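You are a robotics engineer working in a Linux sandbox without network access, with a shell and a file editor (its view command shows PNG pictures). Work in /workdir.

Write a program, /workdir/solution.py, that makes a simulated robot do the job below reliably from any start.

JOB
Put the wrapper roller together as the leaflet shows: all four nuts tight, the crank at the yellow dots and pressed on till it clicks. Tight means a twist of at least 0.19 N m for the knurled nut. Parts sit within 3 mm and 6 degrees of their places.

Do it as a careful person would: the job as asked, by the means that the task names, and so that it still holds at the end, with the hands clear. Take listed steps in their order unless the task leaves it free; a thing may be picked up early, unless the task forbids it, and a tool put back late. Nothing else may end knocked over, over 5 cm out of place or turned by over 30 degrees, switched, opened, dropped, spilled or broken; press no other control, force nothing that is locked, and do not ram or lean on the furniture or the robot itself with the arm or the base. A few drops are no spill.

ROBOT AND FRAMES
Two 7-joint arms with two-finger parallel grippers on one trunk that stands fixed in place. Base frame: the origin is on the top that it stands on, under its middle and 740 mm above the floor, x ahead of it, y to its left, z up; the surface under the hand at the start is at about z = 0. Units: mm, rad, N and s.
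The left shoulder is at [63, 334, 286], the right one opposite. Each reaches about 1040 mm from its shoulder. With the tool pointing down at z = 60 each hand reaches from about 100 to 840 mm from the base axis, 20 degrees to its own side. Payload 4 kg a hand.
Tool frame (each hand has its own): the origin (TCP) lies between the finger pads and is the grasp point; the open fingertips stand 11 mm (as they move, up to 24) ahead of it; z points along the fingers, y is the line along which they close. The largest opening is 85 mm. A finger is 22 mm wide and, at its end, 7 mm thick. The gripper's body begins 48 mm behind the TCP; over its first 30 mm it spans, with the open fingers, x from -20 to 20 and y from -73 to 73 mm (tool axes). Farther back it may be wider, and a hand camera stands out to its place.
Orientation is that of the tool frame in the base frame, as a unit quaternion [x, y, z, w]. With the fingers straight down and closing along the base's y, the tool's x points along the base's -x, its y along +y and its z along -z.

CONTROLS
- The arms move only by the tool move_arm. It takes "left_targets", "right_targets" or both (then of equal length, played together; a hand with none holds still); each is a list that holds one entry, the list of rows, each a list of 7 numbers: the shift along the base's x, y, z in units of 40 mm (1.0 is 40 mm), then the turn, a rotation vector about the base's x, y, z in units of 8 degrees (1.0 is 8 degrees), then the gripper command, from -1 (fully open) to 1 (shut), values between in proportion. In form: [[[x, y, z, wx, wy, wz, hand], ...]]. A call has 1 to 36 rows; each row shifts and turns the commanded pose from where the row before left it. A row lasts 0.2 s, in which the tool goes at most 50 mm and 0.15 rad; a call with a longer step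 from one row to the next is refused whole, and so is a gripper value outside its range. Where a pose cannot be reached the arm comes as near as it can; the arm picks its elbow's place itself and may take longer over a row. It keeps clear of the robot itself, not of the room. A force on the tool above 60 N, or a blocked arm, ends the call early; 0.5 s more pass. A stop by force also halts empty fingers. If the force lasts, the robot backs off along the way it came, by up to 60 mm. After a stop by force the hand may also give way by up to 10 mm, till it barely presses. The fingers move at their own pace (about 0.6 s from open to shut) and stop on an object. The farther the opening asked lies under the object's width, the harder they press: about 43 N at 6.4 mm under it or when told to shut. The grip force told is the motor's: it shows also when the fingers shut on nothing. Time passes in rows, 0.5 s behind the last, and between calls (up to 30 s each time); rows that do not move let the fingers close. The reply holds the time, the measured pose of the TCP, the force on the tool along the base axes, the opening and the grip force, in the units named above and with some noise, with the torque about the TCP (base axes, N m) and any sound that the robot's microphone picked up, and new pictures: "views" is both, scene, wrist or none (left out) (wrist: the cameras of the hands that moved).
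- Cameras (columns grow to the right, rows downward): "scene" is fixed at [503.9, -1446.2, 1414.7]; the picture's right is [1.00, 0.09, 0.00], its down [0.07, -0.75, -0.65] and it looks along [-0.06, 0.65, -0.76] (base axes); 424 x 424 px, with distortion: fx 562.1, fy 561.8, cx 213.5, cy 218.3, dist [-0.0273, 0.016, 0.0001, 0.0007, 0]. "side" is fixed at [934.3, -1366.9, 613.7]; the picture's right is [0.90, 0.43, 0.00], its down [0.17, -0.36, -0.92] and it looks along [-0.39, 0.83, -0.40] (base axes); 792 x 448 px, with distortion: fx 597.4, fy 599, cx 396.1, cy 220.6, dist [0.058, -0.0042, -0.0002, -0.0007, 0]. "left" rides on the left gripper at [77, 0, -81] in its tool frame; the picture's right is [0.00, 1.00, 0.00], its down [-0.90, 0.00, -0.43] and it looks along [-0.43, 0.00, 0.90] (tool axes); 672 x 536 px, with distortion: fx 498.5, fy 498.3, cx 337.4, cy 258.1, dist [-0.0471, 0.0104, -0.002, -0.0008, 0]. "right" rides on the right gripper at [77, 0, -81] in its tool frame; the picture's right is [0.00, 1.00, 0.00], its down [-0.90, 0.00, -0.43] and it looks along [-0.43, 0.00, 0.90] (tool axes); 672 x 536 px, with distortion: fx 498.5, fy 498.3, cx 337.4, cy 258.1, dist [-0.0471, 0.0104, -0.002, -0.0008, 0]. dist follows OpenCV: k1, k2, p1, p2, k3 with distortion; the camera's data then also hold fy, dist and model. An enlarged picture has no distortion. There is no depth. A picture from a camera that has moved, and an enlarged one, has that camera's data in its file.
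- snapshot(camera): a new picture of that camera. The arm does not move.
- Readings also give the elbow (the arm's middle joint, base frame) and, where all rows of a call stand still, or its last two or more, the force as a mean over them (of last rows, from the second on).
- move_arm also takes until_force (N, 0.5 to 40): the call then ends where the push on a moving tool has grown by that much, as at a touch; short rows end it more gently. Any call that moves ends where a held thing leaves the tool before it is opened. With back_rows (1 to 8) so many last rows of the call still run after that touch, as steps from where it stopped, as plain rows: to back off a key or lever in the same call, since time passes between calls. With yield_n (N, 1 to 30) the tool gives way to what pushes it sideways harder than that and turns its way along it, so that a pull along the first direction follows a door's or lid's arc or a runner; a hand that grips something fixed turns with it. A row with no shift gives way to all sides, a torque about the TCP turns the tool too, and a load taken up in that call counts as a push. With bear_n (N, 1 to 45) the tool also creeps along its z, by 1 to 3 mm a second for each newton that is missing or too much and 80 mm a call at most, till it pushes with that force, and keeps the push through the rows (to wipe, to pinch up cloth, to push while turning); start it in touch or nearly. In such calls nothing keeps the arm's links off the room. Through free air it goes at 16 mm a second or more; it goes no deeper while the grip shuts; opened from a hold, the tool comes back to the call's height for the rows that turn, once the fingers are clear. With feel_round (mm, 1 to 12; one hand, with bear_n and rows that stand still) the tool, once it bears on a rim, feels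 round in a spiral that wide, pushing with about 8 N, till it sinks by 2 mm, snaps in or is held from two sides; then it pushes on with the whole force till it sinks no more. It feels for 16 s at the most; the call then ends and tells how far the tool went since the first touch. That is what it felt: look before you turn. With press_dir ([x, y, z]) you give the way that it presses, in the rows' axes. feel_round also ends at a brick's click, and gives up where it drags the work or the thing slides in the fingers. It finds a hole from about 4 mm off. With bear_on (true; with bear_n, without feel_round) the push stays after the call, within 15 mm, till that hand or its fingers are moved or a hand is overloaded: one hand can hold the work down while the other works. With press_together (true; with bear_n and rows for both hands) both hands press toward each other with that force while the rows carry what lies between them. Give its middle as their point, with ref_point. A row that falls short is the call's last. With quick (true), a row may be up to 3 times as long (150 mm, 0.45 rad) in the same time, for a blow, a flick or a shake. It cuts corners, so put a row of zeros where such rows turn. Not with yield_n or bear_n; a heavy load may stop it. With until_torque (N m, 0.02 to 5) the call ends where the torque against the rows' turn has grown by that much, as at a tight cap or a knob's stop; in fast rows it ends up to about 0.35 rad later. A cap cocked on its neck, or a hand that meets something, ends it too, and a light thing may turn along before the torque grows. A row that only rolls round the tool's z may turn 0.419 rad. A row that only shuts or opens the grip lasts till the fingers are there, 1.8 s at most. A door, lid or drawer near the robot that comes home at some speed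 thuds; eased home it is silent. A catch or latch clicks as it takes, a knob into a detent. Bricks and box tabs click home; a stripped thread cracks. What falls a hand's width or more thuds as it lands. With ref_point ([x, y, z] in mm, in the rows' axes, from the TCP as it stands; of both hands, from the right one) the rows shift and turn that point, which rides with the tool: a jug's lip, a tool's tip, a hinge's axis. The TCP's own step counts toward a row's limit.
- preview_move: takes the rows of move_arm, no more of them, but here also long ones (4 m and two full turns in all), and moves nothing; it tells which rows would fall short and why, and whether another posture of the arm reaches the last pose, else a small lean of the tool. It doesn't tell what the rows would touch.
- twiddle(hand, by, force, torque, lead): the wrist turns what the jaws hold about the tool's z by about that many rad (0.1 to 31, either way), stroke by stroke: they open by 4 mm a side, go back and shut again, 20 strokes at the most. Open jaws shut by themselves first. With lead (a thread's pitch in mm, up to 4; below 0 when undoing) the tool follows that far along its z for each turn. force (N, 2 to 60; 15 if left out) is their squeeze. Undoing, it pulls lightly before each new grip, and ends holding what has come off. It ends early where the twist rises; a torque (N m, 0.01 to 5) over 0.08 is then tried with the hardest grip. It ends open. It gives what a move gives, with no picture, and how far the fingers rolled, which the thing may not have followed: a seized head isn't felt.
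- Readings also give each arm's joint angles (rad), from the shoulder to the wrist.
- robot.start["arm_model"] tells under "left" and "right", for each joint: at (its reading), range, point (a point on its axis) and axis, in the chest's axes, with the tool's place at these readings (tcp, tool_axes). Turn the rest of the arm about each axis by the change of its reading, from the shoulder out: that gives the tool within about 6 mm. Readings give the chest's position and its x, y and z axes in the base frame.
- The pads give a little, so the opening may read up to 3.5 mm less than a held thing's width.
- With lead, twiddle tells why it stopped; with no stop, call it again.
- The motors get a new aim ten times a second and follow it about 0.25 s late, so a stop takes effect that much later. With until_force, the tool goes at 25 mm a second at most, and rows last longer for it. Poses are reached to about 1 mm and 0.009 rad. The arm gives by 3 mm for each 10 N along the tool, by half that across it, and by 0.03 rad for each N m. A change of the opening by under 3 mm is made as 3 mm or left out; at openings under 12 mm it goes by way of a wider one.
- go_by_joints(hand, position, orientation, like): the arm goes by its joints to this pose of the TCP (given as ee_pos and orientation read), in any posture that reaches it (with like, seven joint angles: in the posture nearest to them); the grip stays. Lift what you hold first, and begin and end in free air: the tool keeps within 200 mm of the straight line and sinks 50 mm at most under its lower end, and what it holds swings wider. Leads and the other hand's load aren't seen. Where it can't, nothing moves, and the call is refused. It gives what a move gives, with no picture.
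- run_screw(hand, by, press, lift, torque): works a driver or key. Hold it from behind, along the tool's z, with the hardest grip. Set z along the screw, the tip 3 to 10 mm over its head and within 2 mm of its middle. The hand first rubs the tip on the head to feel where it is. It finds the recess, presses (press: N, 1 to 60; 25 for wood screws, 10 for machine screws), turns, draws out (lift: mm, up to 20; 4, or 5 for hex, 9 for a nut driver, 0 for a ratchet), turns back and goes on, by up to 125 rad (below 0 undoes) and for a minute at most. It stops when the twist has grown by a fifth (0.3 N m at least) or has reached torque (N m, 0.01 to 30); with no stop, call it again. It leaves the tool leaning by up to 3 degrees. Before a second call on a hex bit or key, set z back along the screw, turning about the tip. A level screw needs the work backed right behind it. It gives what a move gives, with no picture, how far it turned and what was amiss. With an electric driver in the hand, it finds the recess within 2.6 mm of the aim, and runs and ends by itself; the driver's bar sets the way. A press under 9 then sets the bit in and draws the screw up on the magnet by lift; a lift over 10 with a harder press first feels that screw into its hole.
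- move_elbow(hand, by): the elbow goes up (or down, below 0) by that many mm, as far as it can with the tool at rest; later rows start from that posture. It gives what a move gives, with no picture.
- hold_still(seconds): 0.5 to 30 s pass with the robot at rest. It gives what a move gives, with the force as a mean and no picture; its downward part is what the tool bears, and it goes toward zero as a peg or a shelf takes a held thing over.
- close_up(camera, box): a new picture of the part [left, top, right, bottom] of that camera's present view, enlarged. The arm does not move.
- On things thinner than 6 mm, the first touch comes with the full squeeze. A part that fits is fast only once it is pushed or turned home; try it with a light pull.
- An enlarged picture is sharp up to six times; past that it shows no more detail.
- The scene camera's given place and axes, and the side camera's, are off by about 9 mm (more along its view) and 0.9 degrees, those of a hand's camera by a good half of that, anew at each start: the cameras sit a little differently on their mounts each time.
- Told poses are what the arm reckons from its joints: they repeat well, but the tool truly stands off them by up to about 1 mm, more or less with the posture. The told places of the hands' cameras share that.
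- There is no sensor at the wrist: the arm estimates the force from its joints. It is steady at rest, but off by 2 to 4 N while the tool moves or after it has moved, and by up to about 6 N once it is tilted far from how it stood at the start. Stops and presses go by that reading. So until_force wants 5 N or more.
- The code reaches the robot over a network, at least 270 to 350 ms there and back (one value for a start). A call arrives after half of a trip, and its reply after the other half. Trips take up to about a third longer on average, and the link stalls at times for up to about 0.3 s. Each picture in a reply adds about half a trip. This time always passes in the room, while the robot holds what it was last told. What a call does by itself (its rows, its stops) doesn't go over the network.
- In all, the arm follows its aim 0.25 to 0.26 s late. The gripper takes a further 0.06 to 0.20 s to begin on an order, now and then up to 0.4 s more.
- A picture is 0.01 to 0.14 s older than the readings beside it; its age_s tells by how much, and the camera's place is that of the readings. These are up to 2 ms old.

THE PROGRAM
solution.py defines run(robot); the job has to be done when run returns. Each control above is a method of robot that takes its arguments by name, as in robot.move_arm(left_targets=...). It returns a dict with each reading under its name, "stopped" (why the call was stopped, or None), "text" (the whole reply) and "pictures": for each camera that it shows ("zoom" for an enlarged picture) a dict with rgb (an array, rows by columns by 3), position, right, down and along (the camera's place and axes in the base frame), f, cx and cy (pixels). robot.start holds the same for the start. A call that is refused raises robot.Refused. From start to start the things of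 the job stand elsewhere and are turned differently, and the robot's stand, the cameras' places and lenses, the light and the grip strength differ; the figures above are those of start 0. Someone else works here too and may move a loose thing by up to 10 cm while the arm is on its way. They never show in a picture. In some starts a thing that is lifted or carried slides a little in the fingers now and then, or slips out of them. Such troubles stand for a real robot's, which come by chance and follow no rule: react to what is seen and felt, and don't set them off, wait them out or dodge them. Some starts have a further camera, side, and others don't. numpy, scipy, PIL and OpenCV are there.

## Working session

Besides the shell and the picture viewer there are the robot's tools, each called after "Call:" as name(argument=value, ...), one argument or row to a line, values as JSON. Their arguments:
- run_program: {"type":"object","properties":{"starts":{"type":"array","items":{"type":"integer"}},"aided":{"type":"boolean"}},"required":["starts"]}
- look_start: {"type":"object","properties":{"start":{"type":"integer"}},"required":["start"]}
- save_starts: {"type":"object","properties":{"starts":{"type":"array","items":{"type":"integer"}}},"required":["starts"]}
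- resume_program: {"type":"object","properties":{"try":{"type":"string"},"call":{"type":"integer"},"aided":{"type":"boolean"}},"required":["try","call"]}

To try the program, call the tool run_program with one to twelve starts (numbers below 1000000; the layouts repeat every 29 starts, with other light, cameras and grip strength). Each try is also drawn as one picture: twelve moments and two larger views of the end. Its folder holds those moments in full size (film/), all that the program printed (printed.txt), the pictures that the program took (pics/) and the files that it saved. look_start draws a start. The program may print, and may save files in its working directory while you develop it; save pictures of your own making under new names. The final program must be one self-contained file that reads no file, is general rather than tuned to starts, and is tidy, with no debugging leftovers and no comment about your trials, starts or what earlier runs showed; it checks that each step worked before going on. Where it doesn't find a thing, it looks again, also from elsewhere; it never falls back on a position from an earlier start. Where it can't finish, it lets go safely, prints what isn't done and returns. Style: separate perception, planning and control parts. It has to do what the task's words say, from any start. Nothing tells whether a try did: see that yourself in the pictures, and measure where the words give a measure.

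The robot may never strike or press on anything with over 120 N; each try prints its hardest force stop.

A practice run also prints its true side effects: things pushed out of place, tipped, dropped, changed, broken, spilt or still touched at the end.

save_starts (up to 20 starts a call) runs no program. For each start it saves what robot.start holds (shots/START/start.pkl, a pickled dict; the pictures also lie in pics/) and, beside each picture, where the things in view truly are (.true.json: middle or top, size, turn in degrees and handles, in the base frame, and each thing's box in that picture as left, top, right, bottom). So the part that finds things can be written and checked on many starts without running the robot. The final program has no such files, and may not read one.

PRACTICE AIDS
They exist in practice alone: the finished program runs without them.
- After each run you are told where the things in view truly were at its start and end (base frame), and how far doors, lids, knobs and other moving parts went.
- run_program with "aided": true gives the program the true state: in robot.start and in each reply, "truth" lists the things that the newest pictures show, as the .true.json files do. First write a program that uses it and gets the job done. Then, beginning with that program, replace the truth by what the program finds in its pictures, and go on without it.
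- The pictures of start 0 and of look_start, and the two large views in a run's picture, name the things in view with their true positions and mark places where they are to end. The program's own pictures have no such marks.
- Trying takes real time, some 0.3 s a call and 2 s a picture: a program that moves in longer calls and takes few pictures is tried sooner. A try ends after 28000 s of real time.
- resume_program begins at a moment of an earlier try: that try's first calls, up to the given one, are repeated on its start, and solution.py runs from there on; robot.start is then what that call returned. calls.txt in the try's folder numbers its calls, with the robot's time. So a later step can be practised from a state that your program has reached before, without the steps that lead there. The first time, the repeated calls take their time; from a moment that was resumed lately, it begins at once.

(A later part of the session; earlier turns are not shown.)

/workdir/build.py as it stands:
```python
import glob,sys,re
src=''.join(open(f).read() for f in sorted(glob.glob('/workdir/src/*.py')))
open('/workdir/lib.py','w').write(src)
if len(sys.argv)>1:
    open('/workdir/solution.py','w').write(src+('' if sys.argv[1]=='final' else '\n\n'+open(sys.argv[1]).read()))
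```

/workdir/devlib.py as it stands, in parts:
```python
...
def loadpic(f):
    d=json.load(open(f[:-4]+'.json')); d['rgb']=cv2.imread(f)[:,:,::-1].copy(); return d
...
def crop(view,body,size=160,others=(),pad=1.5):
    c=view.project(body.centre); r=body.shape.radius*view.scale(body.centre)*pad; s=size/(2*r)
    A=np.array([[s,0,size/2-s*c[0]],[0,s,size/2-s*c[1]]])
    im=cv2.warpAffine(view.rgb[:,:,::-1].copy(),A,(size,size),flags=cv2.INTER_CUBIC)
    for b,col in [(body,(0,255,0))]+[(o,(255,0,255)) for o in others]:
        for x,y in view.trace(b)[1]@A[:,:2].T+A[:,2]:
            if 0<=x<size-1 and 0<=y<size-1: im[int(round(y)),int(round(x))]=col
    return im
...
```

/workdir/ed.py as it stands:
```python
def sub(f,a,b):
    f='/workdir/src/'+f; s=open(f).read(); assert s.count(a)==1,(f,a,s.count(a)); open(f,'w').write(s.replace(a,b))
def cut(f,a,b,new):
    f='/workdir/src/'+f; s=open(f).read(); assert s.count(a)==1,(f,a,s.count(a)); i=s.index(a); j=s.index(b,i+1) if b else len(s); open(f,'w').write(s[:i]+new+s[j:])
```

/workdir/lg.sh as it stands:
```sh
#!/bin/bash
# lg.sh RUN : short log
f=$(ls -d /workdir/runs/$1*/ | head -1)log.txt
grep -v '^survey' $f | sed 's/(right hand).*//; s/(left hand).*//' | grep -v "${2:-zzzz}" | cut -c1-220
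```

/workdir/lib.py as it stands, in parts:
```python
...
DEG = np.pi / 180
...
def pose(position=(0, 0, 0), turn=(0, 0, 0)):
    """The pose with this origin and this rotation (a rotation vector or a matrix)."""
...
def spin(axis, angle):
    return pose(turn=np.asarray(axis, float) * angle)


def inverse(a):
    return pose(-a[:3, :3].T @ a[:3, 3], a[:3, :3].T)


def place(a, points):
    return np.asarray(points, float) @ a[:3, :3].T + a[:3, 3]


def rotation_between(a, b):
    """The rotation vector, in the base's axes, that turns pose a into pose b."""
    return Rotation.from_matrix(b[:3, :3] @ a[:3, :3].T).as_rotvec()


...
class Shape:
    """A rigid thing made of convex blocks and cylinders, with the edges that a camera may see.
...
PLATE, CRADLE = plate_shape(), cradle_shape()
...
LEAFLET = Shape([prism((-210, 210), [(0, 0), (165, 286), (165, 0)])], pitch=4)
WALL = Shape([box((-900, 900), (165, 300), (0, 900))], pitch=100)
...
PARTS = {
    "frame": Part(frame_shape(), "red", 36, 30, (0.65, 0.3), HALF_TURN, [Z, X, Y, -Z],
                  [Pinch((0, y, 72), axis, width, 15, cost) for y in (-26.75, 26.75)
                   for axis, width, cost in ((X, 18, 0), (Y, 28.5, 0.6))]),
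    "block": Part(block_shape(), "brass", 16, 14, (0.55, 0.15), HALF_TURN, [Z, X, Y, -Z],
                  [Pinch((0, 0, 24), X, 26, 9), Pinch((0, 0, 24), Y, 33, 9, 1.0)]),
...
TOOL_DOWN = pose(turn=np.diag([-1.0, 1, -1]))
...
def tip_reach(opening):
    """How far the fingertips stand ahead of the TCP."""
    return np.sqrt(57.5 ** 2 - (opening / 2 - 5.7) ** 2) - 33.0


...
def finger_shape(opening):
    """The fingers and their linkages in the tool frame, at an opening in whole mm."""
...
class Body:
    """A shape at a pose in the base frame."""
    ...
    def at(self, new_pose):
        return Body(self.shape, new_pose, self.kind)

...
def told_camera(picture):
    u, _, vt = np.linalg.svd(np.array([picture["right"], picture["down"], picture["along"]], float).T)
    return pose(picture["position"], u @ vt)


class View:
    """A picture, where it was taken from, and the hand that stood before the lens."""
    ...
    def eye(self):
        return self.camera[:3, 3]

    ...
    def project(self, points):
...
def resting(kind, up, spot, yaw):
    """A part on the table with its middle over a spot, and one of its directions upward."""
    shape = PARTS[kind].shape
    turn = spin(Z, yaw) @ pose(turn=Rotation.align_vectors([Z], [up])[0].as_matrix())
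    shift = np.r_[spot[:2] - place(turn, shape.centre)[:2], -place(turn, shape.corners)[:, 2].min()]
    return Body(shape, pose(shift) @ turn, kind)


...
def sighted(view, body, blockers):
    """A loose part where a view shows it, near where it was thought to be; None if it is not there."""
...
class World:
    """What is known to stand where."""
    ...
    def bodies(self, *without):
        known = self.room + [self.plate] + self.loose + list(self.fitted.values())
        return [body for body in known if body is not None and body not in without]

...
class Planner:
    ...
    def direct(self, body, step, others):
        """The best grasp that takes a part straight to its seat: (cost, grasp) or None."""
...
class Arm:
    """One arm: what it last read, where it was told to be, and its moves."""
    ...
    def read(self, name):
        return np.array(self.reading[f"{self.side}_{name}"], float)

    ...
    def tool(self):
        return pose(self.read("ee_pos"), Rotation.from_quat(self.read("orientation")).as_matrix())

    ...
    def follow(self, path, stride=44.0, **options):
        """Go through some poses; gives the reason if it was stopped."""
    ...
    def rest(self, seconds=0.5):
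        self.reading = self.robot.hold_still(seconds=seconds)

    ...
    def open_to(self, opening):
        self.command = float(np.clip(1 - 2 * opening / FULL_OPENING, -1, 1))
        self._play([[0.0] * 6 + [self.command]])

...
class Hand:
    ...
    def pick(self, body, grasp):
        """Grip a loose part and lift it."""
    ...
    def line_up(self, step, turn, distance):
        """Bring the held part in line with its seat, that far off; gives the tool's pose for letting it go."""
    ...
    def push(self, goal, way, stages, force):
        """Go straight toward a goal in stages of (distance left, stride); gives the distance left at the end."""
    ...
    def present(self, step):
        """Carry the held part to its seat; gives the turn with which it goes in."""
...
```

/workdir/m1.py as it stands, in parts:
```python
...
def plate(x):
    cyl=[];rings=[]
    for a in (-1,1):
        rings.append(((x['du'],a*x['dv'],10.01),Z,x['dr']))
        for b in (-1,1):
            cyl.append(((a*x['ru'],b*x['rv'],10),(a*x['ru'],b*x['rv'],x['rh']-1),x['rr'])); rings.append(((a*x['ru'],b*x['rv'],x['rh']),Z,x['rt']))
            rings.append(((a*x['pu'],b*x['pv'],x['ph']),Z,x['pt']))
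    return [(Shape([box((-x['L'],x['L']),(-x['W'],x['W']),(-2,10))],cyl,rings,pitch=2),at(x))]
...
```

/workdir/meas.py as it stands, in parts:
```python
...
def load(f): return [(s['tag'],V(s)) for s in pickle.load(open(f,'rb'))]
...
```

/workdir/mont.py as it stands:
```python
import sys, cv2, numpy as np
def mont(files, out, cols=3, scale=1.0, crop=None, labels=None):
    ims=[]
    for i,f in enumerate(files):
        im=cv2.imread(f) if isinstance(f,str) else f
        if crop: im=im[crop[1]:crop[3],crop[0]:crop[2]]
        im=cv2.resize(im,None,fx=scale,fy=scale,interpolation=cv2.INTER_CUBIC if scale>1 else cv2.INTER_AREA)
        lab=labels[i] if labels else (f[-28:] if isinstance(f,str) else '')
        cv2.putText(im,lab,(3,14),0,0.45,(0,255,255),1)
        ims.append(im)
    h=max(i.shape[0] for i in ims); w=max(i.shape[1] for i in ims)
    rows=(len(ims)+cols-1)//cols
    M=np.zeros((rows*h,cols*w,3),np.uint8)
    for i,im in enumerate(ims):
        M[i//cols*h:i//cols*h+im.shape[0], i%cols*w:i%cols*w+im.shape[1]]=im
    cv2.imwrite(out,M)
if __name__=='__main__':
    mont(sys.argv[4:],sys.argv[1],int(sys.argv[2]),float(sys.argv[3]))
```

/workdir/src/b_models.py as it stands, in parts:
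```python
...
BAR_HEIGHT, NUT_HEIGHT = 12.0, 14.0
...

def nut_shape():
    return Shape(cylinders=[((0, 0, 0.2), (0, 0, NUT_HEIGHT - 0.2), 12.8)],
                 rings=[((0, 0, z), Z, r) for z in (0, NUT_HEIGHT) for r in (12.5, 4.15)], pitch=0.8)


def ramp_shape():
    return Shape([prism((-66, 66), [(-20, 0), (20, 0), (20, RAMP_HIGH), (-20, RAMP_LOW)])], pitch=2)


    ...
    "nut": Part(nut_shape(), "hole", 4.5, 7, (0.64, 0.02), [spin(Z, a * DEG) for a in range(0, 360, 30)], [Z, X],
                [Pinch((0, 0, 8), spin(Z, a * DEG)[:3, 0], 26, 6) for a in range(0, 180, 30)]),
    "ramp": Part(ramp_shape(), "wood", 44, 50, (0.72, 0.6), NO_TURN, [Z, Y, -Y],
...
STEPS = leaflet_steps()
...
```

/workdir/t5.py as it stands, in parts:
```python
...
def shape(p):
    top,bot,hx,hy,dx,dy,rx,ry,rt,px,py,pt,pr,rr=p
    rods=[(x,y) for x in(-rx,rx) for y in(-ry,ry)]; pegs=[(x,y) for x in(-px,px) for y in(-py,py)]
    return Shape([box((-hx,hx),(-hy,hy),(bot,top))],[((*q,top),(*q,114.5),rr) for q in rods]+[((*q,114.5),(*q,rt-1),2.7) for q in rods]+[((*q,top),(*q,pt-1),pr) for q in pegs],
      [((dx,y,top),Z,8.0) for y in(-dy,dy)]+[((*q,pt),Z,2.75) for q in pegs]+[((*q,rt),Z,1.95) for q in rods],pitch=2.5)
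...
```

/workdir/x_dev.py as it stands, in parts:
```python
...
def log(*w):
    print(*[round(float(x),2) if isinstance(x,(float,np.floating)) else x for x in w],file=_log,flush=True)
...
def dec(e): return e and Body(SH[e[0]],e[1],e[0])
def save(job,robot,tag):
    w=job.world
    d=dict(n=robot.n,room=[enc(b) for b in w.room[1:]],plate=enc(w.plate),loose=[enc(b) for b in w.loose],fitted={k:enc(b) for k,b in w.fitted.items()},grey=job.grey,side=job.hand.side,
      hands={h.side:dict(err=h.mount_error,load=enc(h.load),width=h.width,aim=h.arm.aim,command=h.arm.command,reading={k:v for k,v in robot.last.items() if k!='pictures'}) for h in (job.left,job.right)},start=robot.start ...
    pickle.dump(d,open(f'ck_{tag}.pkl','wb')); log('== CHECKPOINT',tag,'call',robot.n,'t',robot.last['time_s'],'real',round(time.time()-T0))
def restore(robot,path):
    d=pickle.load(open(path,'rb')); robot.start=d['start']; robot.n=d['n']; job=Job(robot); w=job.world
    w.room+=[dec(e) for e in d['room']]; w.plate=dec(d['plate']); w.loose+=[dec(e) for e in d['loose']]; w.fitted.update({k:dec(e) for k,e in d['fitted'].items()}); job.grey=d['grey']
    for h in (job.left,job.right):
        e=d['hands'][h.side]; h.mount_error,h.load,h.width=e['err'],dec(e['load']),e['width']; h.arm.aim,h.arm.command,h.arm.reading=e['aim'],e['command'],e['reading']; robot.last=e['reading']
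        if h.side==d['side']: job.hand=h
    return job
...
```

Call:
resume_program(
  try="018_start10",
  call=468,
)

```text
start 10: the program ran to its end; ended at 851 s after 4 calls; force stops 0; side effects: none; picture: runs/019_start10/film.png
truly, at the start (base frame, mm): side frame middle [229.0, -301.0, 44.0], turned -40.0 degrees; bridge bar middle [54.0, -429.0, 6.0], turned -35.0 degrees; bearing block middle [320.0, -210.0, 17.0], turned 151.0 degrees; bearing block middle [219.0, -142.0, 17.0], turned -30.0 degrees; dough ramp middle [196.0, -488.0, 29.0], turned 100.0 degrees; side frame middle [389.0, -537.0, 44.0], turned -46.0 degrees; bridge bar middle [525.0, -577.0, 6.0], turned 35.0 degrees; bearing block middle [611.0, -420.0, 17.0], turned 77.0 degrees; bearing block middle [355.0, -729.0, 17.0], turned -9.0 degrees; dough ramp middle [527.0, -486.0, 29.0], turned -37.0 degrees; drive roller middle [449.0, -298.0, 29.0], turned 44.0 degrees; pressure roller middle [492.0, -242.0, 29.0], turned 44.0 degrees; knurled nut middle [231.0, -214.0, 7.0], turned 115.0 degrees; knurled nut middle [505.0, -623.0, 7.0], turned -29.0 degrees; knurled nut middle [599.0, -612.0, 7.0], turned -148.0 degrees; crank middle [720.0, -491.0, 10.0], turned 36.0 degrees
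truly, at the end (base frame, mm): side frame middle [418.0, -445.0, 58.0], turned 135.0 degrees; bridge bar middle [425.0, -437.0, 136.0], turned 135.0 degrees; bearing block middle [418.0, -445.0, 53.0], turned -45.0 degrees; bearing block middle [298.0, -325.0, 86.0], turned -45.0 degrees; dough ramp middle [196.0, -488.0, 29.0], turned 100.0 degrees; side frame middle [298.0, -325.0, 58.0], turned -45.0 degrees; bridge bar middle [296.0, -325.0, 109.0], turned 135.0 degrees; bearing block middle [298.0, -325.0, 53.0], turned 135.0 degrees; bearing block middle [419.0, -445.0, 86.0], turned -45.0 degrees; dough ramp middle [527.0, -486.0, 29.0], turned -37.0 degrees; drive roller middle [362.0, -390.0, 62.0], turned 45.0 degrees; pressure roller middle [355.0, -382.0, 95.0], turned 45.0 degrees; knurled nut middle [170.0, -247.0, 7.0], turned 67.0 degrees; knurled nut middle [231.0, -214.0, 7.0], turned 115.0 degrees; knurled nut middle [505.0, -623.0, 7.0], turned -29.0 degrees; knurled nut middle [599.0, -612.0, 7.0], turned -148.0 degrees
FAILED Setback('the right arm did not get there (None)')
```

```bash
cd /workdir; ./lg.sh 019 'plate \[\|stopped stopped\|^left'; ls runs/019_start10/pics/*.png | tail -12
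```

```text
[(np.float64(0.3890708833558531), array([ 504.54, -625.01,    6.8 ])), (np.float64(0.38907088354325303), array([ 599.93, -615.08,    6.8 ]))]
Traceback (most recent call last):
  File "solution.py", line 1630, in run
    if CFG.get('extra'): exec(open('/workdir/'+CFG['extra']).read(),dict(globals(),job=job,robot=robot))
                         ~~~~^^^^^^^^^^^^^^^^^^^^^^^^^^^^^^^^^^^^^^^^^^^^^^^^^^^^^^^^^^^^^^^^^^^^^^^^^^^
  File "<string>", line 5, in <module>
  File "solution.py", line 1350, in pick
    if not self.travel(arm.kinematics.within_reach(backed(body.pose @ grasp.tool, 65), 6)):
           ~~~~~~~~~~~^^^^^^^^^^^^^^^^^^^^^^^^^^^^^^^^^^^^^^^^^^^^^^^^^^^^^^^^^^^^^^^^^^^^
  File "solution.py", line 1289, in travel
    self.move(route)
    ~~~~~~~~~^^^^^^^
  File "solution.py", line 1280, in move
    raise Setback(f"the {self.side} arm did not get there ({stopped})")
<run_path>.Setback: the right arm did not get there (None)
ls: cannot access 'runs/019_start10/pics/*.png': No such file or directory
```

```bash
cd /workdir && head -3 runs/018_start10/calls.txt; tail -5 runs/018_start10/calls.txt; cat runs/019_start10/calls.txt | tail -8; ls runs/019_start10/film
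```

```text
1 1.4 s move_arm
2 4.6 s go_by_joints
3 5.0 s preview_move
464 835.2 s move_arm
465 837.1 s move_arm
466 838.4 s hold_still
467 840.1 s move_arm
468 842.5 s move_arm
465 834.2 s move_arm
466 835.6 s hold_still
467 837.5 s move_arm
468 840.0 s move_arm
469 842.9 s move_arm
470 843.4 s preview_move
471 849.8 s move_arm
472 851.1 s hold_still
00_490s.png
01_516s.png
02_548s.png
03_578s.png
04_611s.png
05_644s.png
06_678s.png
07_722s.png
08_760s.png
09_801s.png
10_843s.png
11_851s.png
```

View /workdir/runs/019_start10/film.png

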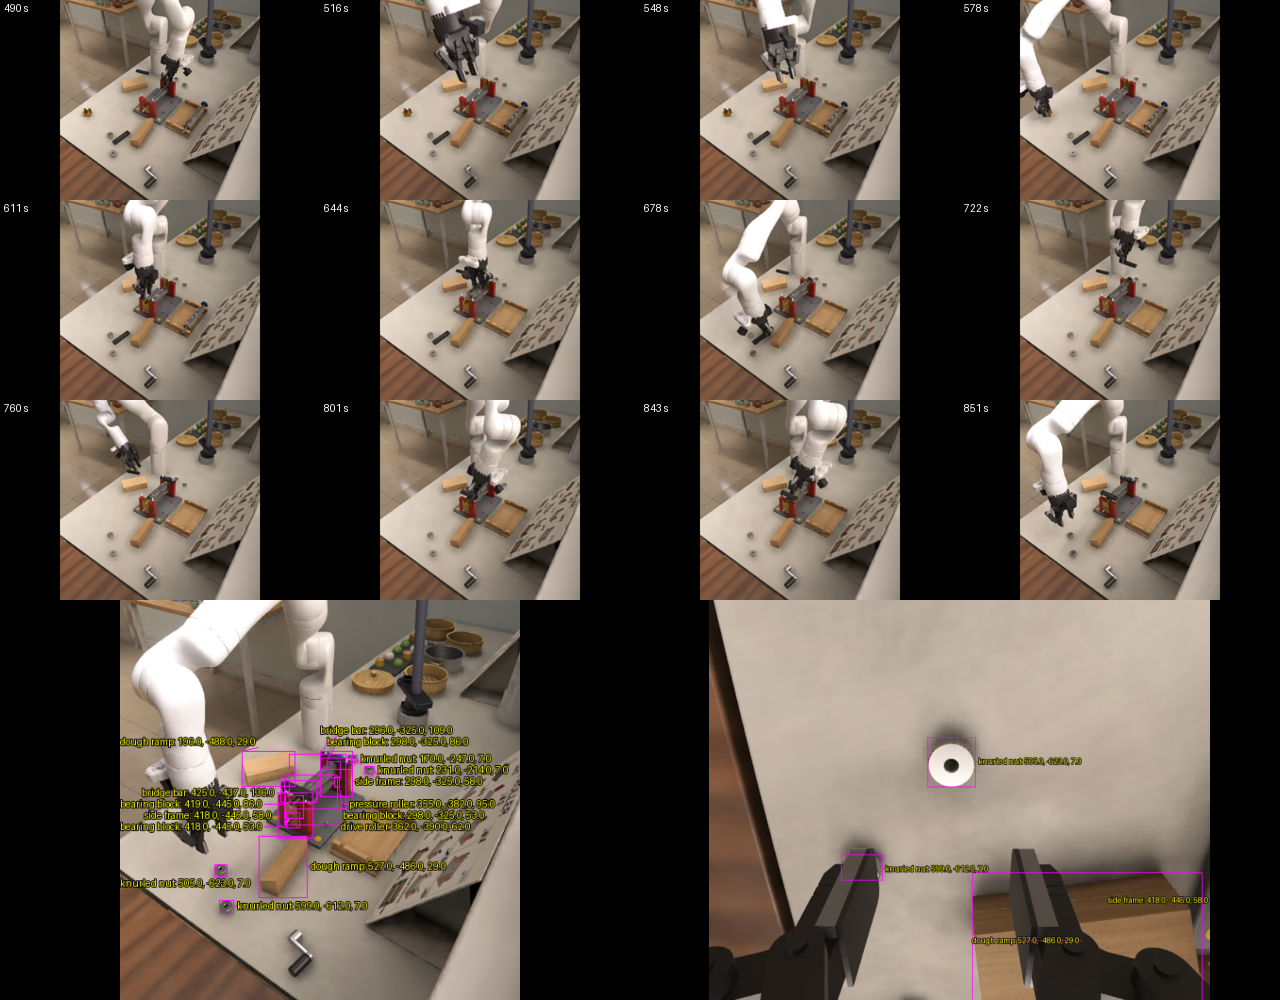

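```bash
cd /workdir && python3 - <<'EOF'
s=open('x_dev.py').read()
s=s.replace("d=pickle.load(open(path,'rb')); robot.start=d['start']","d=pickle.load(open(path,'rb')); now=robot.start; robot.start=d['start']")
s=s.replace("h.arm.aim,h.arm.command,h.arm.reading=e['aim'],e['command'],e['reading']; robot.last=e['reading']","h.arm.command,h.arm.reading=e['command'],now; robot.last=now; h.arm.aim=h.arm.tool")
open('x_dev.py','w').write(s)
EOF
python3 build.py x_dev.py
```

```text
(no output)
```

Call:
resume_program(
  try="018_start10",
  call=468,
)

```text
start 10: the program ran to its end; ended at 922 s after 35 calls; force stops 0; side effects: wr base is still touched; picture: runs/020_start10/film.png
truly, at the start (base frame, mm): side frame middle [229.0, -301.0, 44.0], turned -40.0 degrees; bridge bar middle [54.0, -429.0, 6.0], turned -35.0 degrees; bearing block middle [320.0, -210.0, 17.0], turned 151.0 degrees; bearing block middle [219.0, -142.0, 17.0], turned -30.0 degrees; dough ramp middle [196.0, -488.0, 29.0], turned 100.0 degrees; side frame middle [389.0, -537.0, 44.0], turned -46.0 degrees; bridge bar middle [525.0, -577.0, 6.0], turned 35.0 degrees; bearing block middle [611.0, -420.0, 17.0], turned 77.0 degrees; bearing block middle [355.0, -729.0, 17.0], turned -9.0 degrees; dough ramp middle [527.0, -486.0, 29.0], turned -37.0 degrees; drive roller middle [449.0, -298.0, 29.0], turned 44.0 degrees; pressure roller middle [492.0, -242.0, 29.0], turned 44.0 degrees; knurled nut middle [231.0, -214.0, 7.0], turned 115.0 degrees; knurled nut middle [505.0, -623.0, 7.0], turned -29.0 degrees; knurled nut middle [599.0, -612.0, 7.0], turned -148.0 degrees; crank middle [720.0, -491.0, 10.0], turned 36.0 degrees
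truly, at the end (base frame, mm): side frame middle [418.0, -445.0, 58.0], turned 135.0 degrees; bridge bar middle [425.0, -437.0, 136.0], turned 135.0 degrees; bearing block middle [418.0, -445.0, 53.0], turned -45.0 degrees; bearing block middle [298.0, -325.0, 86.0], turned -45.0 degrees; dough ramp middle [196.0, -488.0, 29.0], turned 100.0 degrees; side frame middle [298.0, -325.0, 58.0], turned -45.0 degrees; bridge bar middle [296.0, -325.0, 109.0], turned 136.0 degrees; bearing block middle [298.0, -325.0, 53.0], turned 135.0 degrees; bearing block middle [419.0, -445.0, 86.0], turned -45.0 degrees; dough ramp middle [527.0, -486.0, 29.0], turned -37.0 degrees; drive roller middle [362.0, -390.0, 62.0], turned 45.0 degrees; pressure roller middle [355.0, -382.0, 95.0], turned 45.0 degrees; knurled nut middle [170.0, -247.0, 7.0], turned 67.0 degrees; knurled nut middle [231.0, -214.0, 7.0], turned 115.0 degrees; knurled nut middle [278.0, -239.0, 7.0], turned -26.0 degrees; knurled nut middle [599.0, -612.0, 7.0], turned -148.0 degrees
```

```bash
cd /workdir; ./lg.sh 020 'plate \[\|stopped stopped\|^left'; ls runs/020_start10/pics/*.png | tail -12
```

```text
[(np.float64(0.3890708833558531), array([ 504.54, -625.01,    6.8 ])), (np.float64(0.38907088354325303), array([ 599.93, -615.08,    6.8 ]))]
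  pick nut [ 503.85 -623.63    6.8 ] off [-0.69  1.38  0.  ] 0.0 support 0.8 lean 0
  gap 23.6 29.1 [-0.4 -0.6  1. ]
  load [-3.57 -0.23  2.83] [ 0.07 -3.57  0.01] 0.73 23.6
  line up [-0.27  2.61 -6.5 ] [3.69 0.89 0.18]
  load [-1.05 -0.08  1.04] [ 0.07 -0.82  0.01] 0.74 23.6
  line up [-0.45  0.13  0.8 ] [ 0.82 -0.16  0.07]
  load [-1.04 -0.05  0.94] [ 0.05 -0.96  0.01] 0.78 23.6
  line up [0.34 0.51 1.32] [0.84 0.17 0.1 ]
call 496 [-85.22 -29.65 133.78] [-0.36  0.04 -0.17  2.37 -0.11  0.78  2.1 ]
  pushed [-0.36 -0.2  10.28] [0.02 0.18 0.08] [-0.3 -0.5  2.6] [-0.07 -0.18  0.02]
[-85.29 -30.   124.98]
== CHECKPOINT n call 501 t 897.0 real 31
[-92.48 -32.87 123.22] 24.0 the grip shut on nothing 0.0 [-0.23  0.07 -0.04  2.4  -0.12  0.72  0.54] [ 0.7 -2.5  1. ] [ 0.2  -0.03  0.03] {'stopped': 'the grip shut on nothing', 'time_s': 921.0, 'fingers rolled': 4.712, 
time_s: 921.0
right_ee_pos: [274.5, -344.9, 153.8]
right_orientation: [0.99, 0.13, -0.005, -0.044]
right_wrist_force: [0.7, -2.5, 1.0]
right_mean force: [0.61, -2.36, 1.46]
right_torque: [0.2, -0.03, 0.03]
right_finger_gap: 0.0
right_gripper_force: 24.1
right_joint angles: [-0.227, 0.065, -0.038, 2.395, -0.119, 0.723, 0.543]
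right_elbow: [85.0, -341.0, 706.1]
chest position: [-0.1, -0.1, 285.8]
chest axes: [[1.0, 0.0, 0.0], [0.0, 1.0, 0.0], [0.0, 0.0, 1.0]]
fingers rolled: 4.712
strokes: 2
stopped: the grip shut on nothing
runs/020_start10/pics/526_right.png
runs/020_start10/pics/539_right.png
runs/020_start10/pics/543_right.png
runs/020_start10/pics/548_right.png
runs/020_start10/pics/555_right.png
runs/020_start10/pics/557_right.png
```

```bash
cd /workdir && grep -A6 '^strokes' runs/020_start10/log.txt | cut -c1-400; python3 mont.py v/m.png 3 0.8 runs/020_start10/pics/{526,539,543,548,555,557}_right.png
```

```text
strokes: 2
stopped: the grip shut on nothing
```

View /workdir/v/m.png

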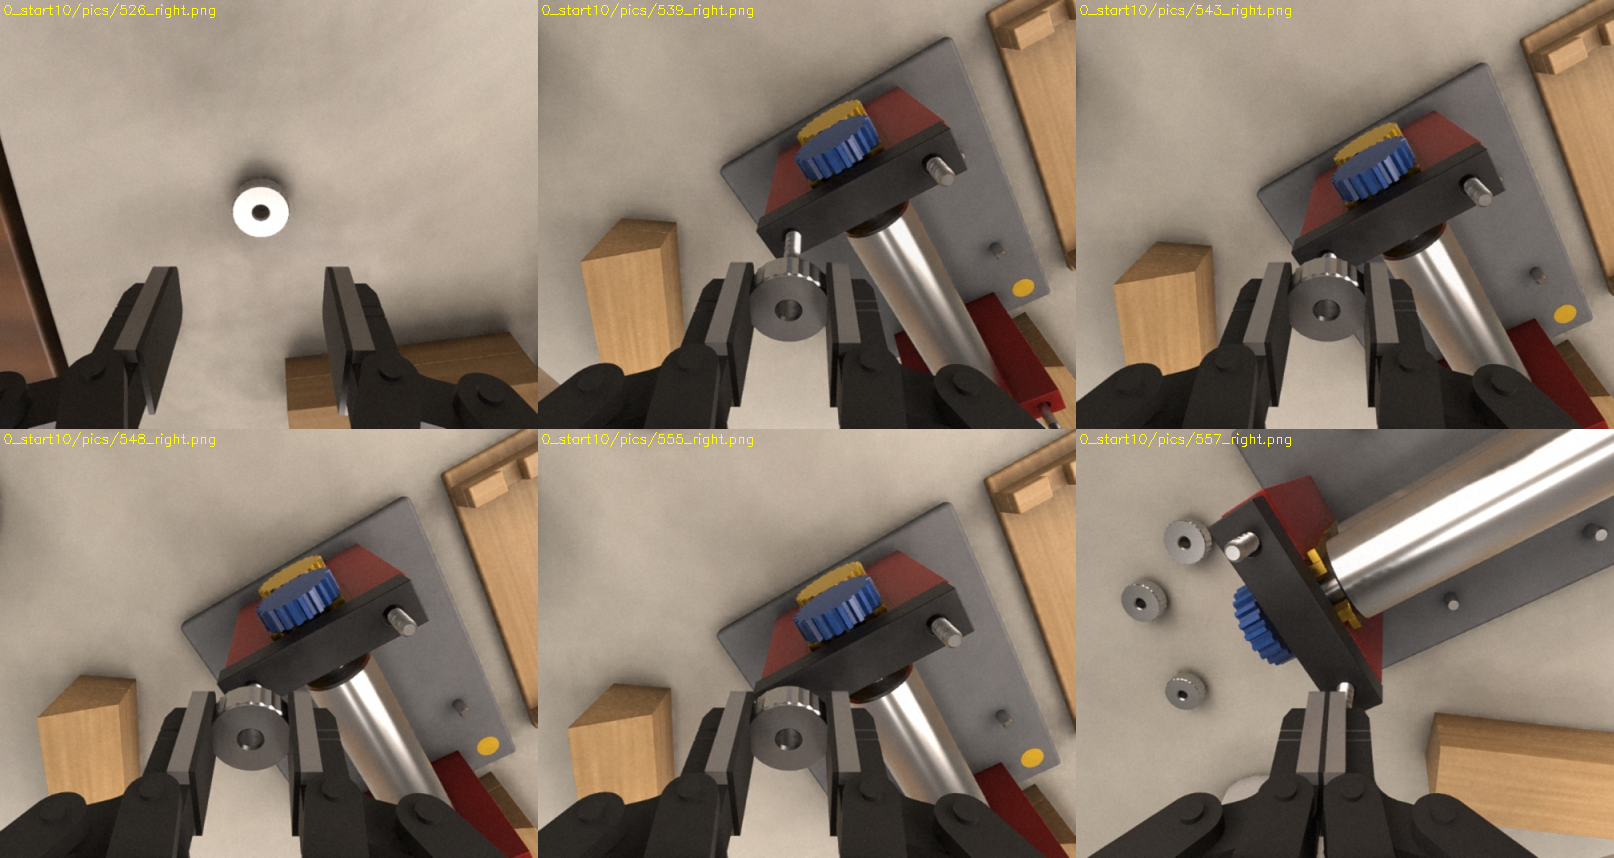

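```bash
cd /workdir && cat >> devlib.py <<'EOF'
SH={'plate':PLATE,'cradle':CRADLE,'leaflet':LEAFLET,'wall':WALL,**{k:p.shape for k,p in PARTS.items()}}
class CK:
    def __init__(s,path,side='right'):
        s.d=d=pickle.load(open('/workdir/runs/'+path,'rb')); s.dir='/workdir/runs/'+path.split('/')[0]; s.side=side
        s.err=d['hands'][side]['err']; dec=lambda e:e and Body(SH[e[0]],e[1],e[0])
        s.world=World([dec(e) for e in d['room']],dec(d['plate']),[dec(e) for e in d['loose']],{k:dec(e) for k,e in d['fitted'].items()})
        s.mount=inverse(Arm(type('R',(),{'start':d['start']}),side).tool)@told_camera(d['start']['pictures'][side]); s.load=dec(d['hands'][side]['load']); s.grey=d['grey']
    def view(s,n,gap=85):
        pic=loadpic(n if isinstance(n,str) else f'{s.dir}/pics/{n:03d}_{s.side}.png'); return View(pic,s.err,Body(finger_shape(gap),told_camera(pic)@inverse(s.mount)))
EOF
cat > t7.py <<'EOF'
from devlib import *
c=CK('020_start10/ck_n.pkl')
v0=c.view(526,46); b=sighted(v0,resting('nut',Z,np.array([504,-624,0]),0),[]); print(b.centre)
ims=[crop(v0,b,480)]
v=c.view(539,24); T=v.hand.pose
nom=pose((0,0,tip_reach(26)+2))@TOOL_DOWN
print(c.load.pose,nom)
ims+=[crop(v,Body(PARTS['nut'].shape,T@nom),480),crop(v,c.load.at(T@c.load.pose),480)]
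cv2.imwrite('v/m.png',np.hstack(ims))
EOF
python3 t7.py
```

```text
[ 503.84 -623.62    6.8 ]
[[-0.86 -0.5   0.09 -5.66]
 [-0.5   0.87  0.   -0.37]
 [-0.08 -0.04 -1.   31.06]
 [ 0.    0.    0.    1.  ]] [[-1.    0.    0.    0.  ]
 [ 0.    1.    0.    0.  ]
 [ 0.    0.   -1.   26.03]
 [ 0.    0.    0.    1.  ]]
```

View /workdir/v/m.png

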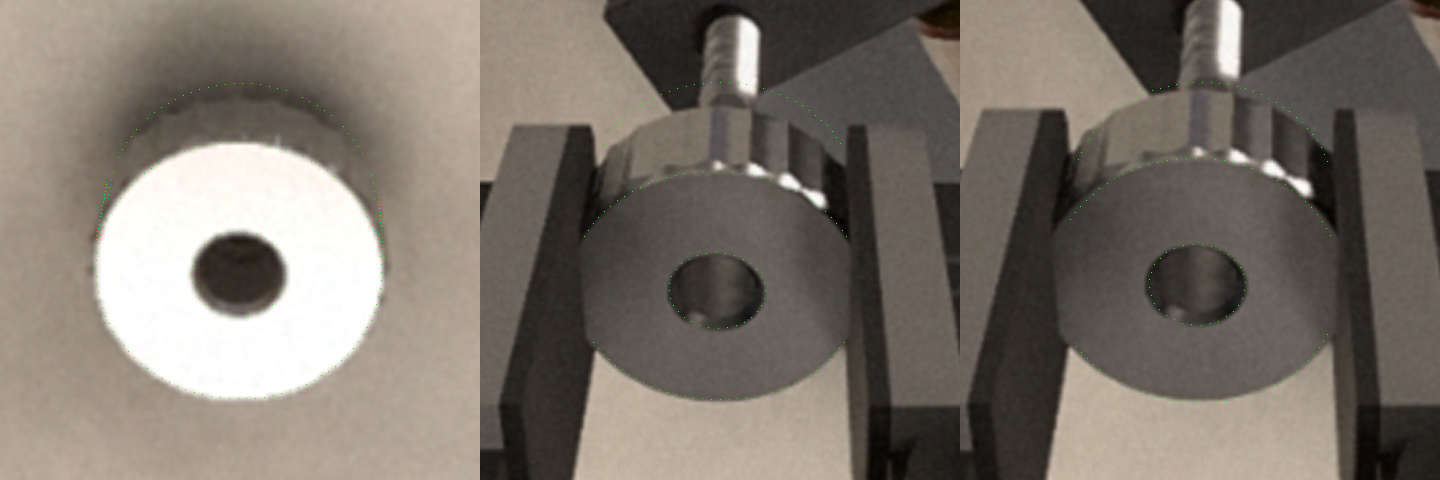

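```bash
cd /workdir && python3 - <<'EOF'
from ed import *
cut('b_models.py','def nut_shape','def ramp_shape','''def nut_shape():
    """A knurled disc on a collar."""
    return Shape(cylinders=[((0, 0, 4), (0, 0, NUT_HEIGHT - 0.3), 12.5), ((0, 0, 0), (0, 0, 4), 7)],
                 rings=[((0, 0, z), Z, r) for z, r in ((NUT_HEIGHT, 12.5), (NUT_HEIGHT, 4.15), (4, 12.8), (0, 7), (0, 4.15))],
                 pitch=0.8)


''')
sub('b_models.py','spin(Z, a * DEG)[:3, 0], 26, 6)','spin(Z, a * DEG)[:3, 0], 25, 6)')
EOF
cat > e1.py <<'EOF'
step=STEPS[10]; world=job.world; hand=job.hand; arm=hand.arm
plans=[(*p,b) for b in world.loose if b.kind=='nut' for p in [hand.planner.direct(b,step,world.bodies(b))] if p]
_,grasp,body=min(plans,key=lambda p:p[0])
hand.pick(body,grasp); turn=hand.present(step)
goal,way=hand.line_up(step,turn,step.entry+4)
P=lambda: place(inverse(world.plate.pose),(arm.tool@hand.load.pose)[:3,3])
def side():
    pic=robot.start['pictures']['side']; v=View(pic,np.eye(4),None); x,y=v.project(arm.tool[:3,3]-20*Z)
    robot.close_up(camera='side',box=[int(x-30),int(y-30),int(x+30),int(y+30)])
log('call',robot.n,P(),arm.read('joint angles')); side()
hand.push(goal,way,[(-3,1.0)],5)
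log(P()); hand.view(); save(job,robot,'n')
for k in range(4):
    t=robot.last['time_s']
    arm.reading=robot.twiddle(hand='right',by=12,force=15,torque=0.3,lead=1.0)
    log(P(),robot.last['time_s']-t,arm.reading['stopped'],arm.gap,arm.read('joint angles'),arm.read('wrist_force'),arm.read('torque'),arm.reading['text'].split('chest axes')[1][55:])
    robot.snapshot(camera='right')
    if arm.reading['stopped']: break
side()
EOF
python3 build.py x_dev.py
```

```text
(no output)
```

Call:
resume_program(
  try="018_start10",
  call=468,
)

```text
start 10: the program ran to its end; ended at 1085 s after 40 calls; force stops 0; side effects: none; picture: runs/021_start10/film.png
truly, at the start (base frame, mm): side frame middle [229.0, -301.0, 44.0], turned -40.0 degrees; bridge bar middle [54.0, -429.0, 6.0], turned -35.0 degrees; bearing block middle [320.0, -210.0, 17.0], turned 151.0 degrees; bearing block middle [219.0, -142.0, 17.0], turned -30.0 degrees; dough ramp middle [196.0, -488.0, 29.0], turned 100.0 degrees; side frame middle [389.0, -537.0, 44.0], turned -46.0 degrees; bridge bar middle [525.0, -577.0, 6.0], turned 35.0 degrees; bearing block middle [611.0, -420.0, 17.0], turned 77.0 degrees; bearing block middle [355.0, -729.0, 17.0], turned -9.0 degrees; dough ramp middle [527.0, -486.0, 29.0], turned -37.0 degrees; drive roller middle [449.0, -298.0, 29.0], turned 44.0 degrees; pressure roller middle [492.0, -242.0, 29.0], turned 44.0 degrees; knurled nut middle [231.0, -214.0, 7.0], turned 115.0 degrees; knurled nut middle [505.0, -623.0, 7.0], turned -29.0 degrees; knurled nut middle [599.0, -612.0, 7.0], turned -148.0 degrees; crank middle [720.0, -491.0, 10.0], turned 36.0 degrees
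truly, at the end (base frame, mm): side frame middle [418.0, -445.0, 58.0], turned 135.0 degrees; bridge bar middle [424.0, -437.0, 136.0], turned 135.0 degrees; bearing block middle [417.0, -445.0, 53.0], turned -45.0 degrees; bearing block middle [298.0, -325.0, 85.0], turned -45.0 degrees; dough ramp middle [196.0, -488.0, 29.0], turned 100.0 degrees; side frame middle [298.0, -325.0, 58.0], turned -45.0 degrees; bridge bar middle [296.0, -325.0, 108.0], turned 135.0 degrees; bearing block middle [298.0, -325.0, 52.0], turned 135.0 degrees; bearing block middle [419.0, -445.0, 86.0], turned -45.0 degrees; dough ramp middle [527.0, -486.0, 29.0], turned -37.0 degrees; drive roller middle [362.0, -390.0, 62.0], turned 42.0 degrees; pressure roller middle [355.0, -382.0, 95.0], turned 42.0 degrees; knurled nut middle [170.0, -247.0, 7.0], turned 67.0 degrees; knurled nut middle [231.0, -214.0, 7.0], turned 115.0 degrees; knurled nut middle [276.0, -346.0, 121.0], turned -175.0 degrees; knurled nut middle [599.0, -612.0, 7.0], turned -148.0 degrees
```

```bash
cd /workdir; ./lg.sh 021 'plate \[\|stopped stopped\|^left'; ls runs/021_start10/pics/*.png | tail -12
```

```text
  pick nut [ 503.76 -623.64    6.65] off [-0.79  1.37 -0.  ] 0.0 support 0.91 lean 0
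  gap 23.6 29.2 [-0.1 -1.6  2.9]
  load [-0.61 -0.1   0.7 ] [ 0.15 -1.19  0.  ] 0.86 23.6
  line up [-0.6   1.16 -8.8 ] [1.42 0.05 0.08]
  load [ 0.08 -0.03 -0.08] [0.13 0.03 0.  ] 0.86 23.6
  line up [-0.41  0.36 -0.28] [0.42 0.11 0.07]
call 493 [-84.38 -29.49 134.41] [-0.31  0.03 -0.21  2.39 -0.01  0.72  1.93]
  pushed [-0.31 -0.65  5.68] [-0.6   0.03 -0.16] [ 0.8 -3.4  1.4] [-0.13  0.03  0.08]
[-84.65 -30.3  120.32]
== CHECKPOINT n call 499 t 894.0 real 35
[-85.58 -29.68 118.54] 48.2 None 36.0 [-0.08  0.06  0.05  2.44 -0.05  0.64 -0.58] [-0.9 -1.7  1. ] [ 0.05 -0.32  0.07] ingers rolled: 12.008
strokes: 5
[-86.17 -29.96 116.65] 57.9 None 36.0 [-0.1   0.07  0.05  2.44 -0.07  0.64  0.02] [-2.5 -0.9  3.4] [-0.04 -0.53  0.07] ingers rolled: 12.008
strokes: 6
[-85.13 -29.12 114.84] 48.6 None 35.6 [ 0.11  0.07  0.25  2.45 -0.08  0.62 -2.55] [0.3 0.2 0.9] [-0.14 -0.12 -0.05] ingers rolled: 12.008
strokes: 5
[-86.61 -30.88 114.23] 34.5 the twist at the wrist rose to the torque asked for 36.0 [-0.09  0.07  0.04  2.45 -0.05  0.61  0.21] [-0.4 -1.3  1.7] [ 0.05 -0.26  0.04] ingers rolled: 1.85
strokes: 4
stopped: the twist at the wrist rose to the torque asked for
runs/021_start10/pics/526_right.png
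runs/021_start10/pics/539_right.png
runs/021_start10/pics/547_right.png
runs/021_start10/pics/548_zoom.png
runs/021_start10/pics/553_right.png
runs/021_start10/pics/556_right.png
runs/021_start10/pics/559_right.png
runs/021_start10/pics/561_right.png
runs/021_start10/pics/564_right.png
runs/021_start10/pics/565_zoom.png
```

```bash
cd /workdir && python3 - <<'EOF'
import cv2,numpy as np
ims=[cv2.imread(f'runs/021_start10/pics/{n}.png') for n in ('548_zoom','565_zoom','564_right')]
cv2.imwrite('v/m.png',np.hstack([cv2.resize(i,None,fx=480/i.shape[0],fy=480/i.shape[0]) for i in ims]))
EOF
```

```text
(no output)
```

View /workdir/v/m.png

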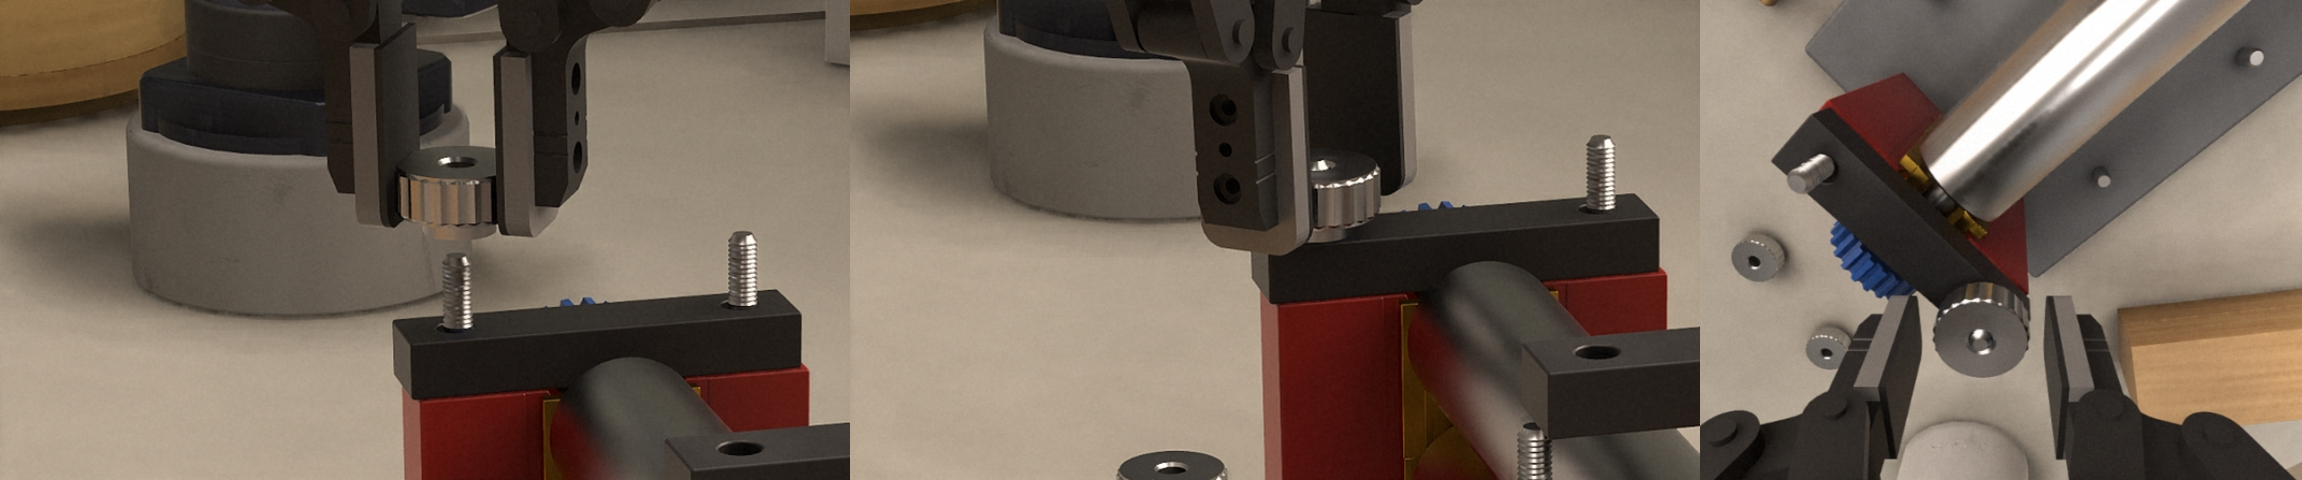

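```bash
cd /workdir
python3 - <<'EOF'
s=open('e1.py').read()
s=s.replace("; side()","").replace("\nside()","").replace("    robot.snapshot(camera='right')\n","").replace("by=12","by=25").replace("hand.view(); ","")
s+='''
arm.aim=arm.tool; arm.rest(1); log('open',arm.read('torque'),arm.read('joint angles')[6]); arm.open_to(0); arm.rest(1); t0=arm.tool
log('shut',arm.read('torque'),arm.gap,arm.read('gripper_force'))
def snd(): return [(k,v) for k,v in arm.reading.items() if not k.startswith(('left','right','chest','text','pict','time')) and v]
for d in [1.5]*6+[-1.5]*16+[2.5]*30:
    arm.follow([arm.aim@spin(Z,d*DEG)]); s=snd(); arm.rest()
    log(d,rotation_between(t0,arm.tool)[2]/DEG,arm.read('torque')[2],s,snd())
'''
open('e1.py','w').write(s)
EOF
```

```text
(no output)
```

Call:
resume_program(
  try="018_start10",
  call=468,
)

```text
start 10: the program ran to its end; ended at 1215 s after 136 calls; force stops 0; side effects: wr nut2 is still touched; picture: runs/022_start10/film.png
truly, at the start (base frame, mm): side frame middle [229.0, -301.0, 44.0], turned -40.0 degrees; bridge bar middle [54.0, -429.0, 6.0], turned -35.0 degrees; bearing block middle [320.0, -210.0, 17.0], turned 151.0 degrees; bearing block middle [219.0, -142.0, 17.0], turned -30.0 degrees; dough ramp middle [196.0, -488.0, 29.0], turned 100.0 degrees; side frame middle [389.0, -537.0, 44.0], turned -46.0 degrees; bridge bar middle [525.0, -577.0, 6.0], turned 35.0 degrees; bearing block middle [611.0, -420.0, 17.0], turned 77.0 degrees; bearing block middle [355.0, -729.0, 17.0], turned -9.0 degrees; dough ramp middle [527.0, -486.0, 29.0], turned -37.0 degrees; drive roller middle [449.0, -298.0, 29.0], turned 44.0 degrees; pressure roller middle [492.0, -242.0, 29.0],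 turned 44.0 degrees; knurled nut middle [231.0, -214.0, 7.0], turned 115.0 degrees; knurled nut middle [505.0, -623.0, 7.0], turned -29.0 degrees; knurled nut middle [599.0, -612.0, 7.0], turned -148.0 degrees; crank middle [720.0, -491.0, 10.0], turned 36.0 degrees
truly, at the end (base frame, mm): side frame middle [418.0, -445.0, 58.0], turned 135.0 degrees; bridge bar middle [425.0, -437.0, 136.0], turned 135.0 degrees; bearing block middle [418.0, -445.0, 53.0], turned -45.0 degrees; bearing block middle [298.0, -325.0, 85.0], turned -45.0 degrees; dough ramp middle [196.0, -488.0, 29.0], turned 100.0 degrees; side frame middle [298.0, -325.0, 58.0], turned -45.0 degrees; bridge bar middle [296.0, -325.0, 108.0], turned 135.0 degrees; bearing block middle [298.0, -325.0, 52.0], turned 135.0 degrees; bearing block middle [419.0, -445.0, 86.0], turned -45.0 degrees; dough ramp middle [527.0, -486.0, 29.0], turned -37.0 degrees; drive roller middle [362.0, -390.0, 62.0], turned 41.0 degrees; pressure roller middle [355.0, -382.0, 95.0], turned 42.0 degrees; knurled nut middle [170.0, -247.0, 7.0], turned 67.0 degrees; knurled nut middle [231.0, -214.0, 7.0], turned 115.0 degrees; knurled nut middle [276.0, -346.0, 121.0], turned -78.0 degrees; knurled nut middle [599.0, -612.0, 7.0], turned -148.0 degrees
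```

```bash
cd /workdir; ./lg.sh 022 'plate \[\|stopped stopped\|^left' | sed 's/ \[\]//g' | awk '{ if (NF==3) printf "%s; ", $0; else print }'
```

```text
  pick nut [ 503.75 -623.62    6.65] off [-0.8   1.39 -0.  ] 0.0 support 0.87 lean 0
  gap 23.6 29.0 [-0.2 -1.9  2.1]
  load [-0.65 -0.15  1.01] [ 0.04 -0.75  0.  ] 0.88 23.6
  line up [-0.21  1.42 -8.15] [1.04 0.12 0.08]
  load [-0.   -0.03  0.01] [ 0.04 -0.06  0.  ] 0.84 23.6
  line up [-0.36  0.15 -0.1 ] [ 0.09 -0.25  0.06]
call 491 [-84.87 -29.49 134.11] [-0.31  0.03 -0.22  2.39 -0.01  0.73  1.93]
  pushed [-0.05 -0.95 13.4 ] [-0.09  0.25 -0.06] [ 1.  -0.6  0.2] [-0.05  0.02 -0.01]
[-84.59 -30.34 127.91]; == CHECKPOINT n call 494 t 888.1 real 25
[-84.46 -29.62 125.12] 63.1 None 35.6 [ 0.01  0.04  0.11  2.42 -0.02  0.68 -2.6 ] [-0.4  0.9  2.5] [-0.28 -0.35  0.1 ] ingers rolled: 17.104
strokes: 6
[-85.15 -29.98 122.02] 70.7 None 35.6 [ 0.06  0.04  0.14  2.44 -0.01  0.65 -2.61] [ 0.3 -3.8  2.3] [ 0.54 -0.18  0.03] ingers rolled: 15.708
strokes: 6
[-85.2  -30.67 120.61] 60.8 the twist at the wrist rose to the torque asked for 36.0 [-0.09  0.05  0.01  2.43 -0.01  0.65  0.08] [-0.7 -2.1  1.4] [ 0.24 -0.11  0.  ] ingers rolled: 9.652
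strokes: 6
stopped: the twist at the wrist rose to the torque asked for
open [ 0.23 -0.12  0.  ] 0.08
shut [ 0.21 -0.1   0.05] 23.6 29.2
1.5 -1.37 0.17; 1.5 -2.87 0.2; 1.5 -4.01 0.17; 1.5 -5.96 0.14; 1.5 -7.23 0.16; 1.5 -8.5 0.17; -1.5 -7.8 -0.01; -1.5 -6.19 -0.04; -1.5 -4.58 0.01; -1.5 -3.1 -0.14; -1.5 -1.72 -0.11; -1.5 -0.23 -0.26; -1.5 1.15 -0.25; -1.5 2.52 -0.1; -1.5 4.24 -0.1; -1.5 5.62 -0.15; -1.5 7.22 -0.18; -1.5 8.6 -0.12; -1.5 10.09 -0.01; -1.5 11.59 -0.11; -1.5 13.21 0.02; -1.5 14.59 -0.03; 2.5 12.62 0.0; 2.5 10.21 0.03; 2.5 7.8 0.12; 2.5 5.16 0.13; 2.5 2.75 0.1; 2.5 0.12 0.09; 2.5 -2.18 0.09; 2.5 -4.81 0.12; 2.5 -7.11 0.12; 2.5 -9.88 0.05; 2.5 -12.18 0.09; 2.5 -14.72 0.0; 2.5 -17.27 0.06; 2.5 -19.94 0.11; 2.5 -22.39 0.16; 2.5 -24.87 0.1; 2.5 -27.56 0.07; 2.5 -30.18 0.02; 2.5 -32.79 -0.15; 2.5 -35.07 -0.01; 2.5 -37.39 0.1; 2.5 -39.71 0.19; 2.5 -42.29 0.21; 2.5 -44.65 0.09; 2.5 -47.16 0.11; 2.5 -49.78 0.19; 2.5 -52.08 0.28; 2.5 -54.8 0.21; 2.5 -57.42 0.15; 2.5 -59.78 0.21; 
```

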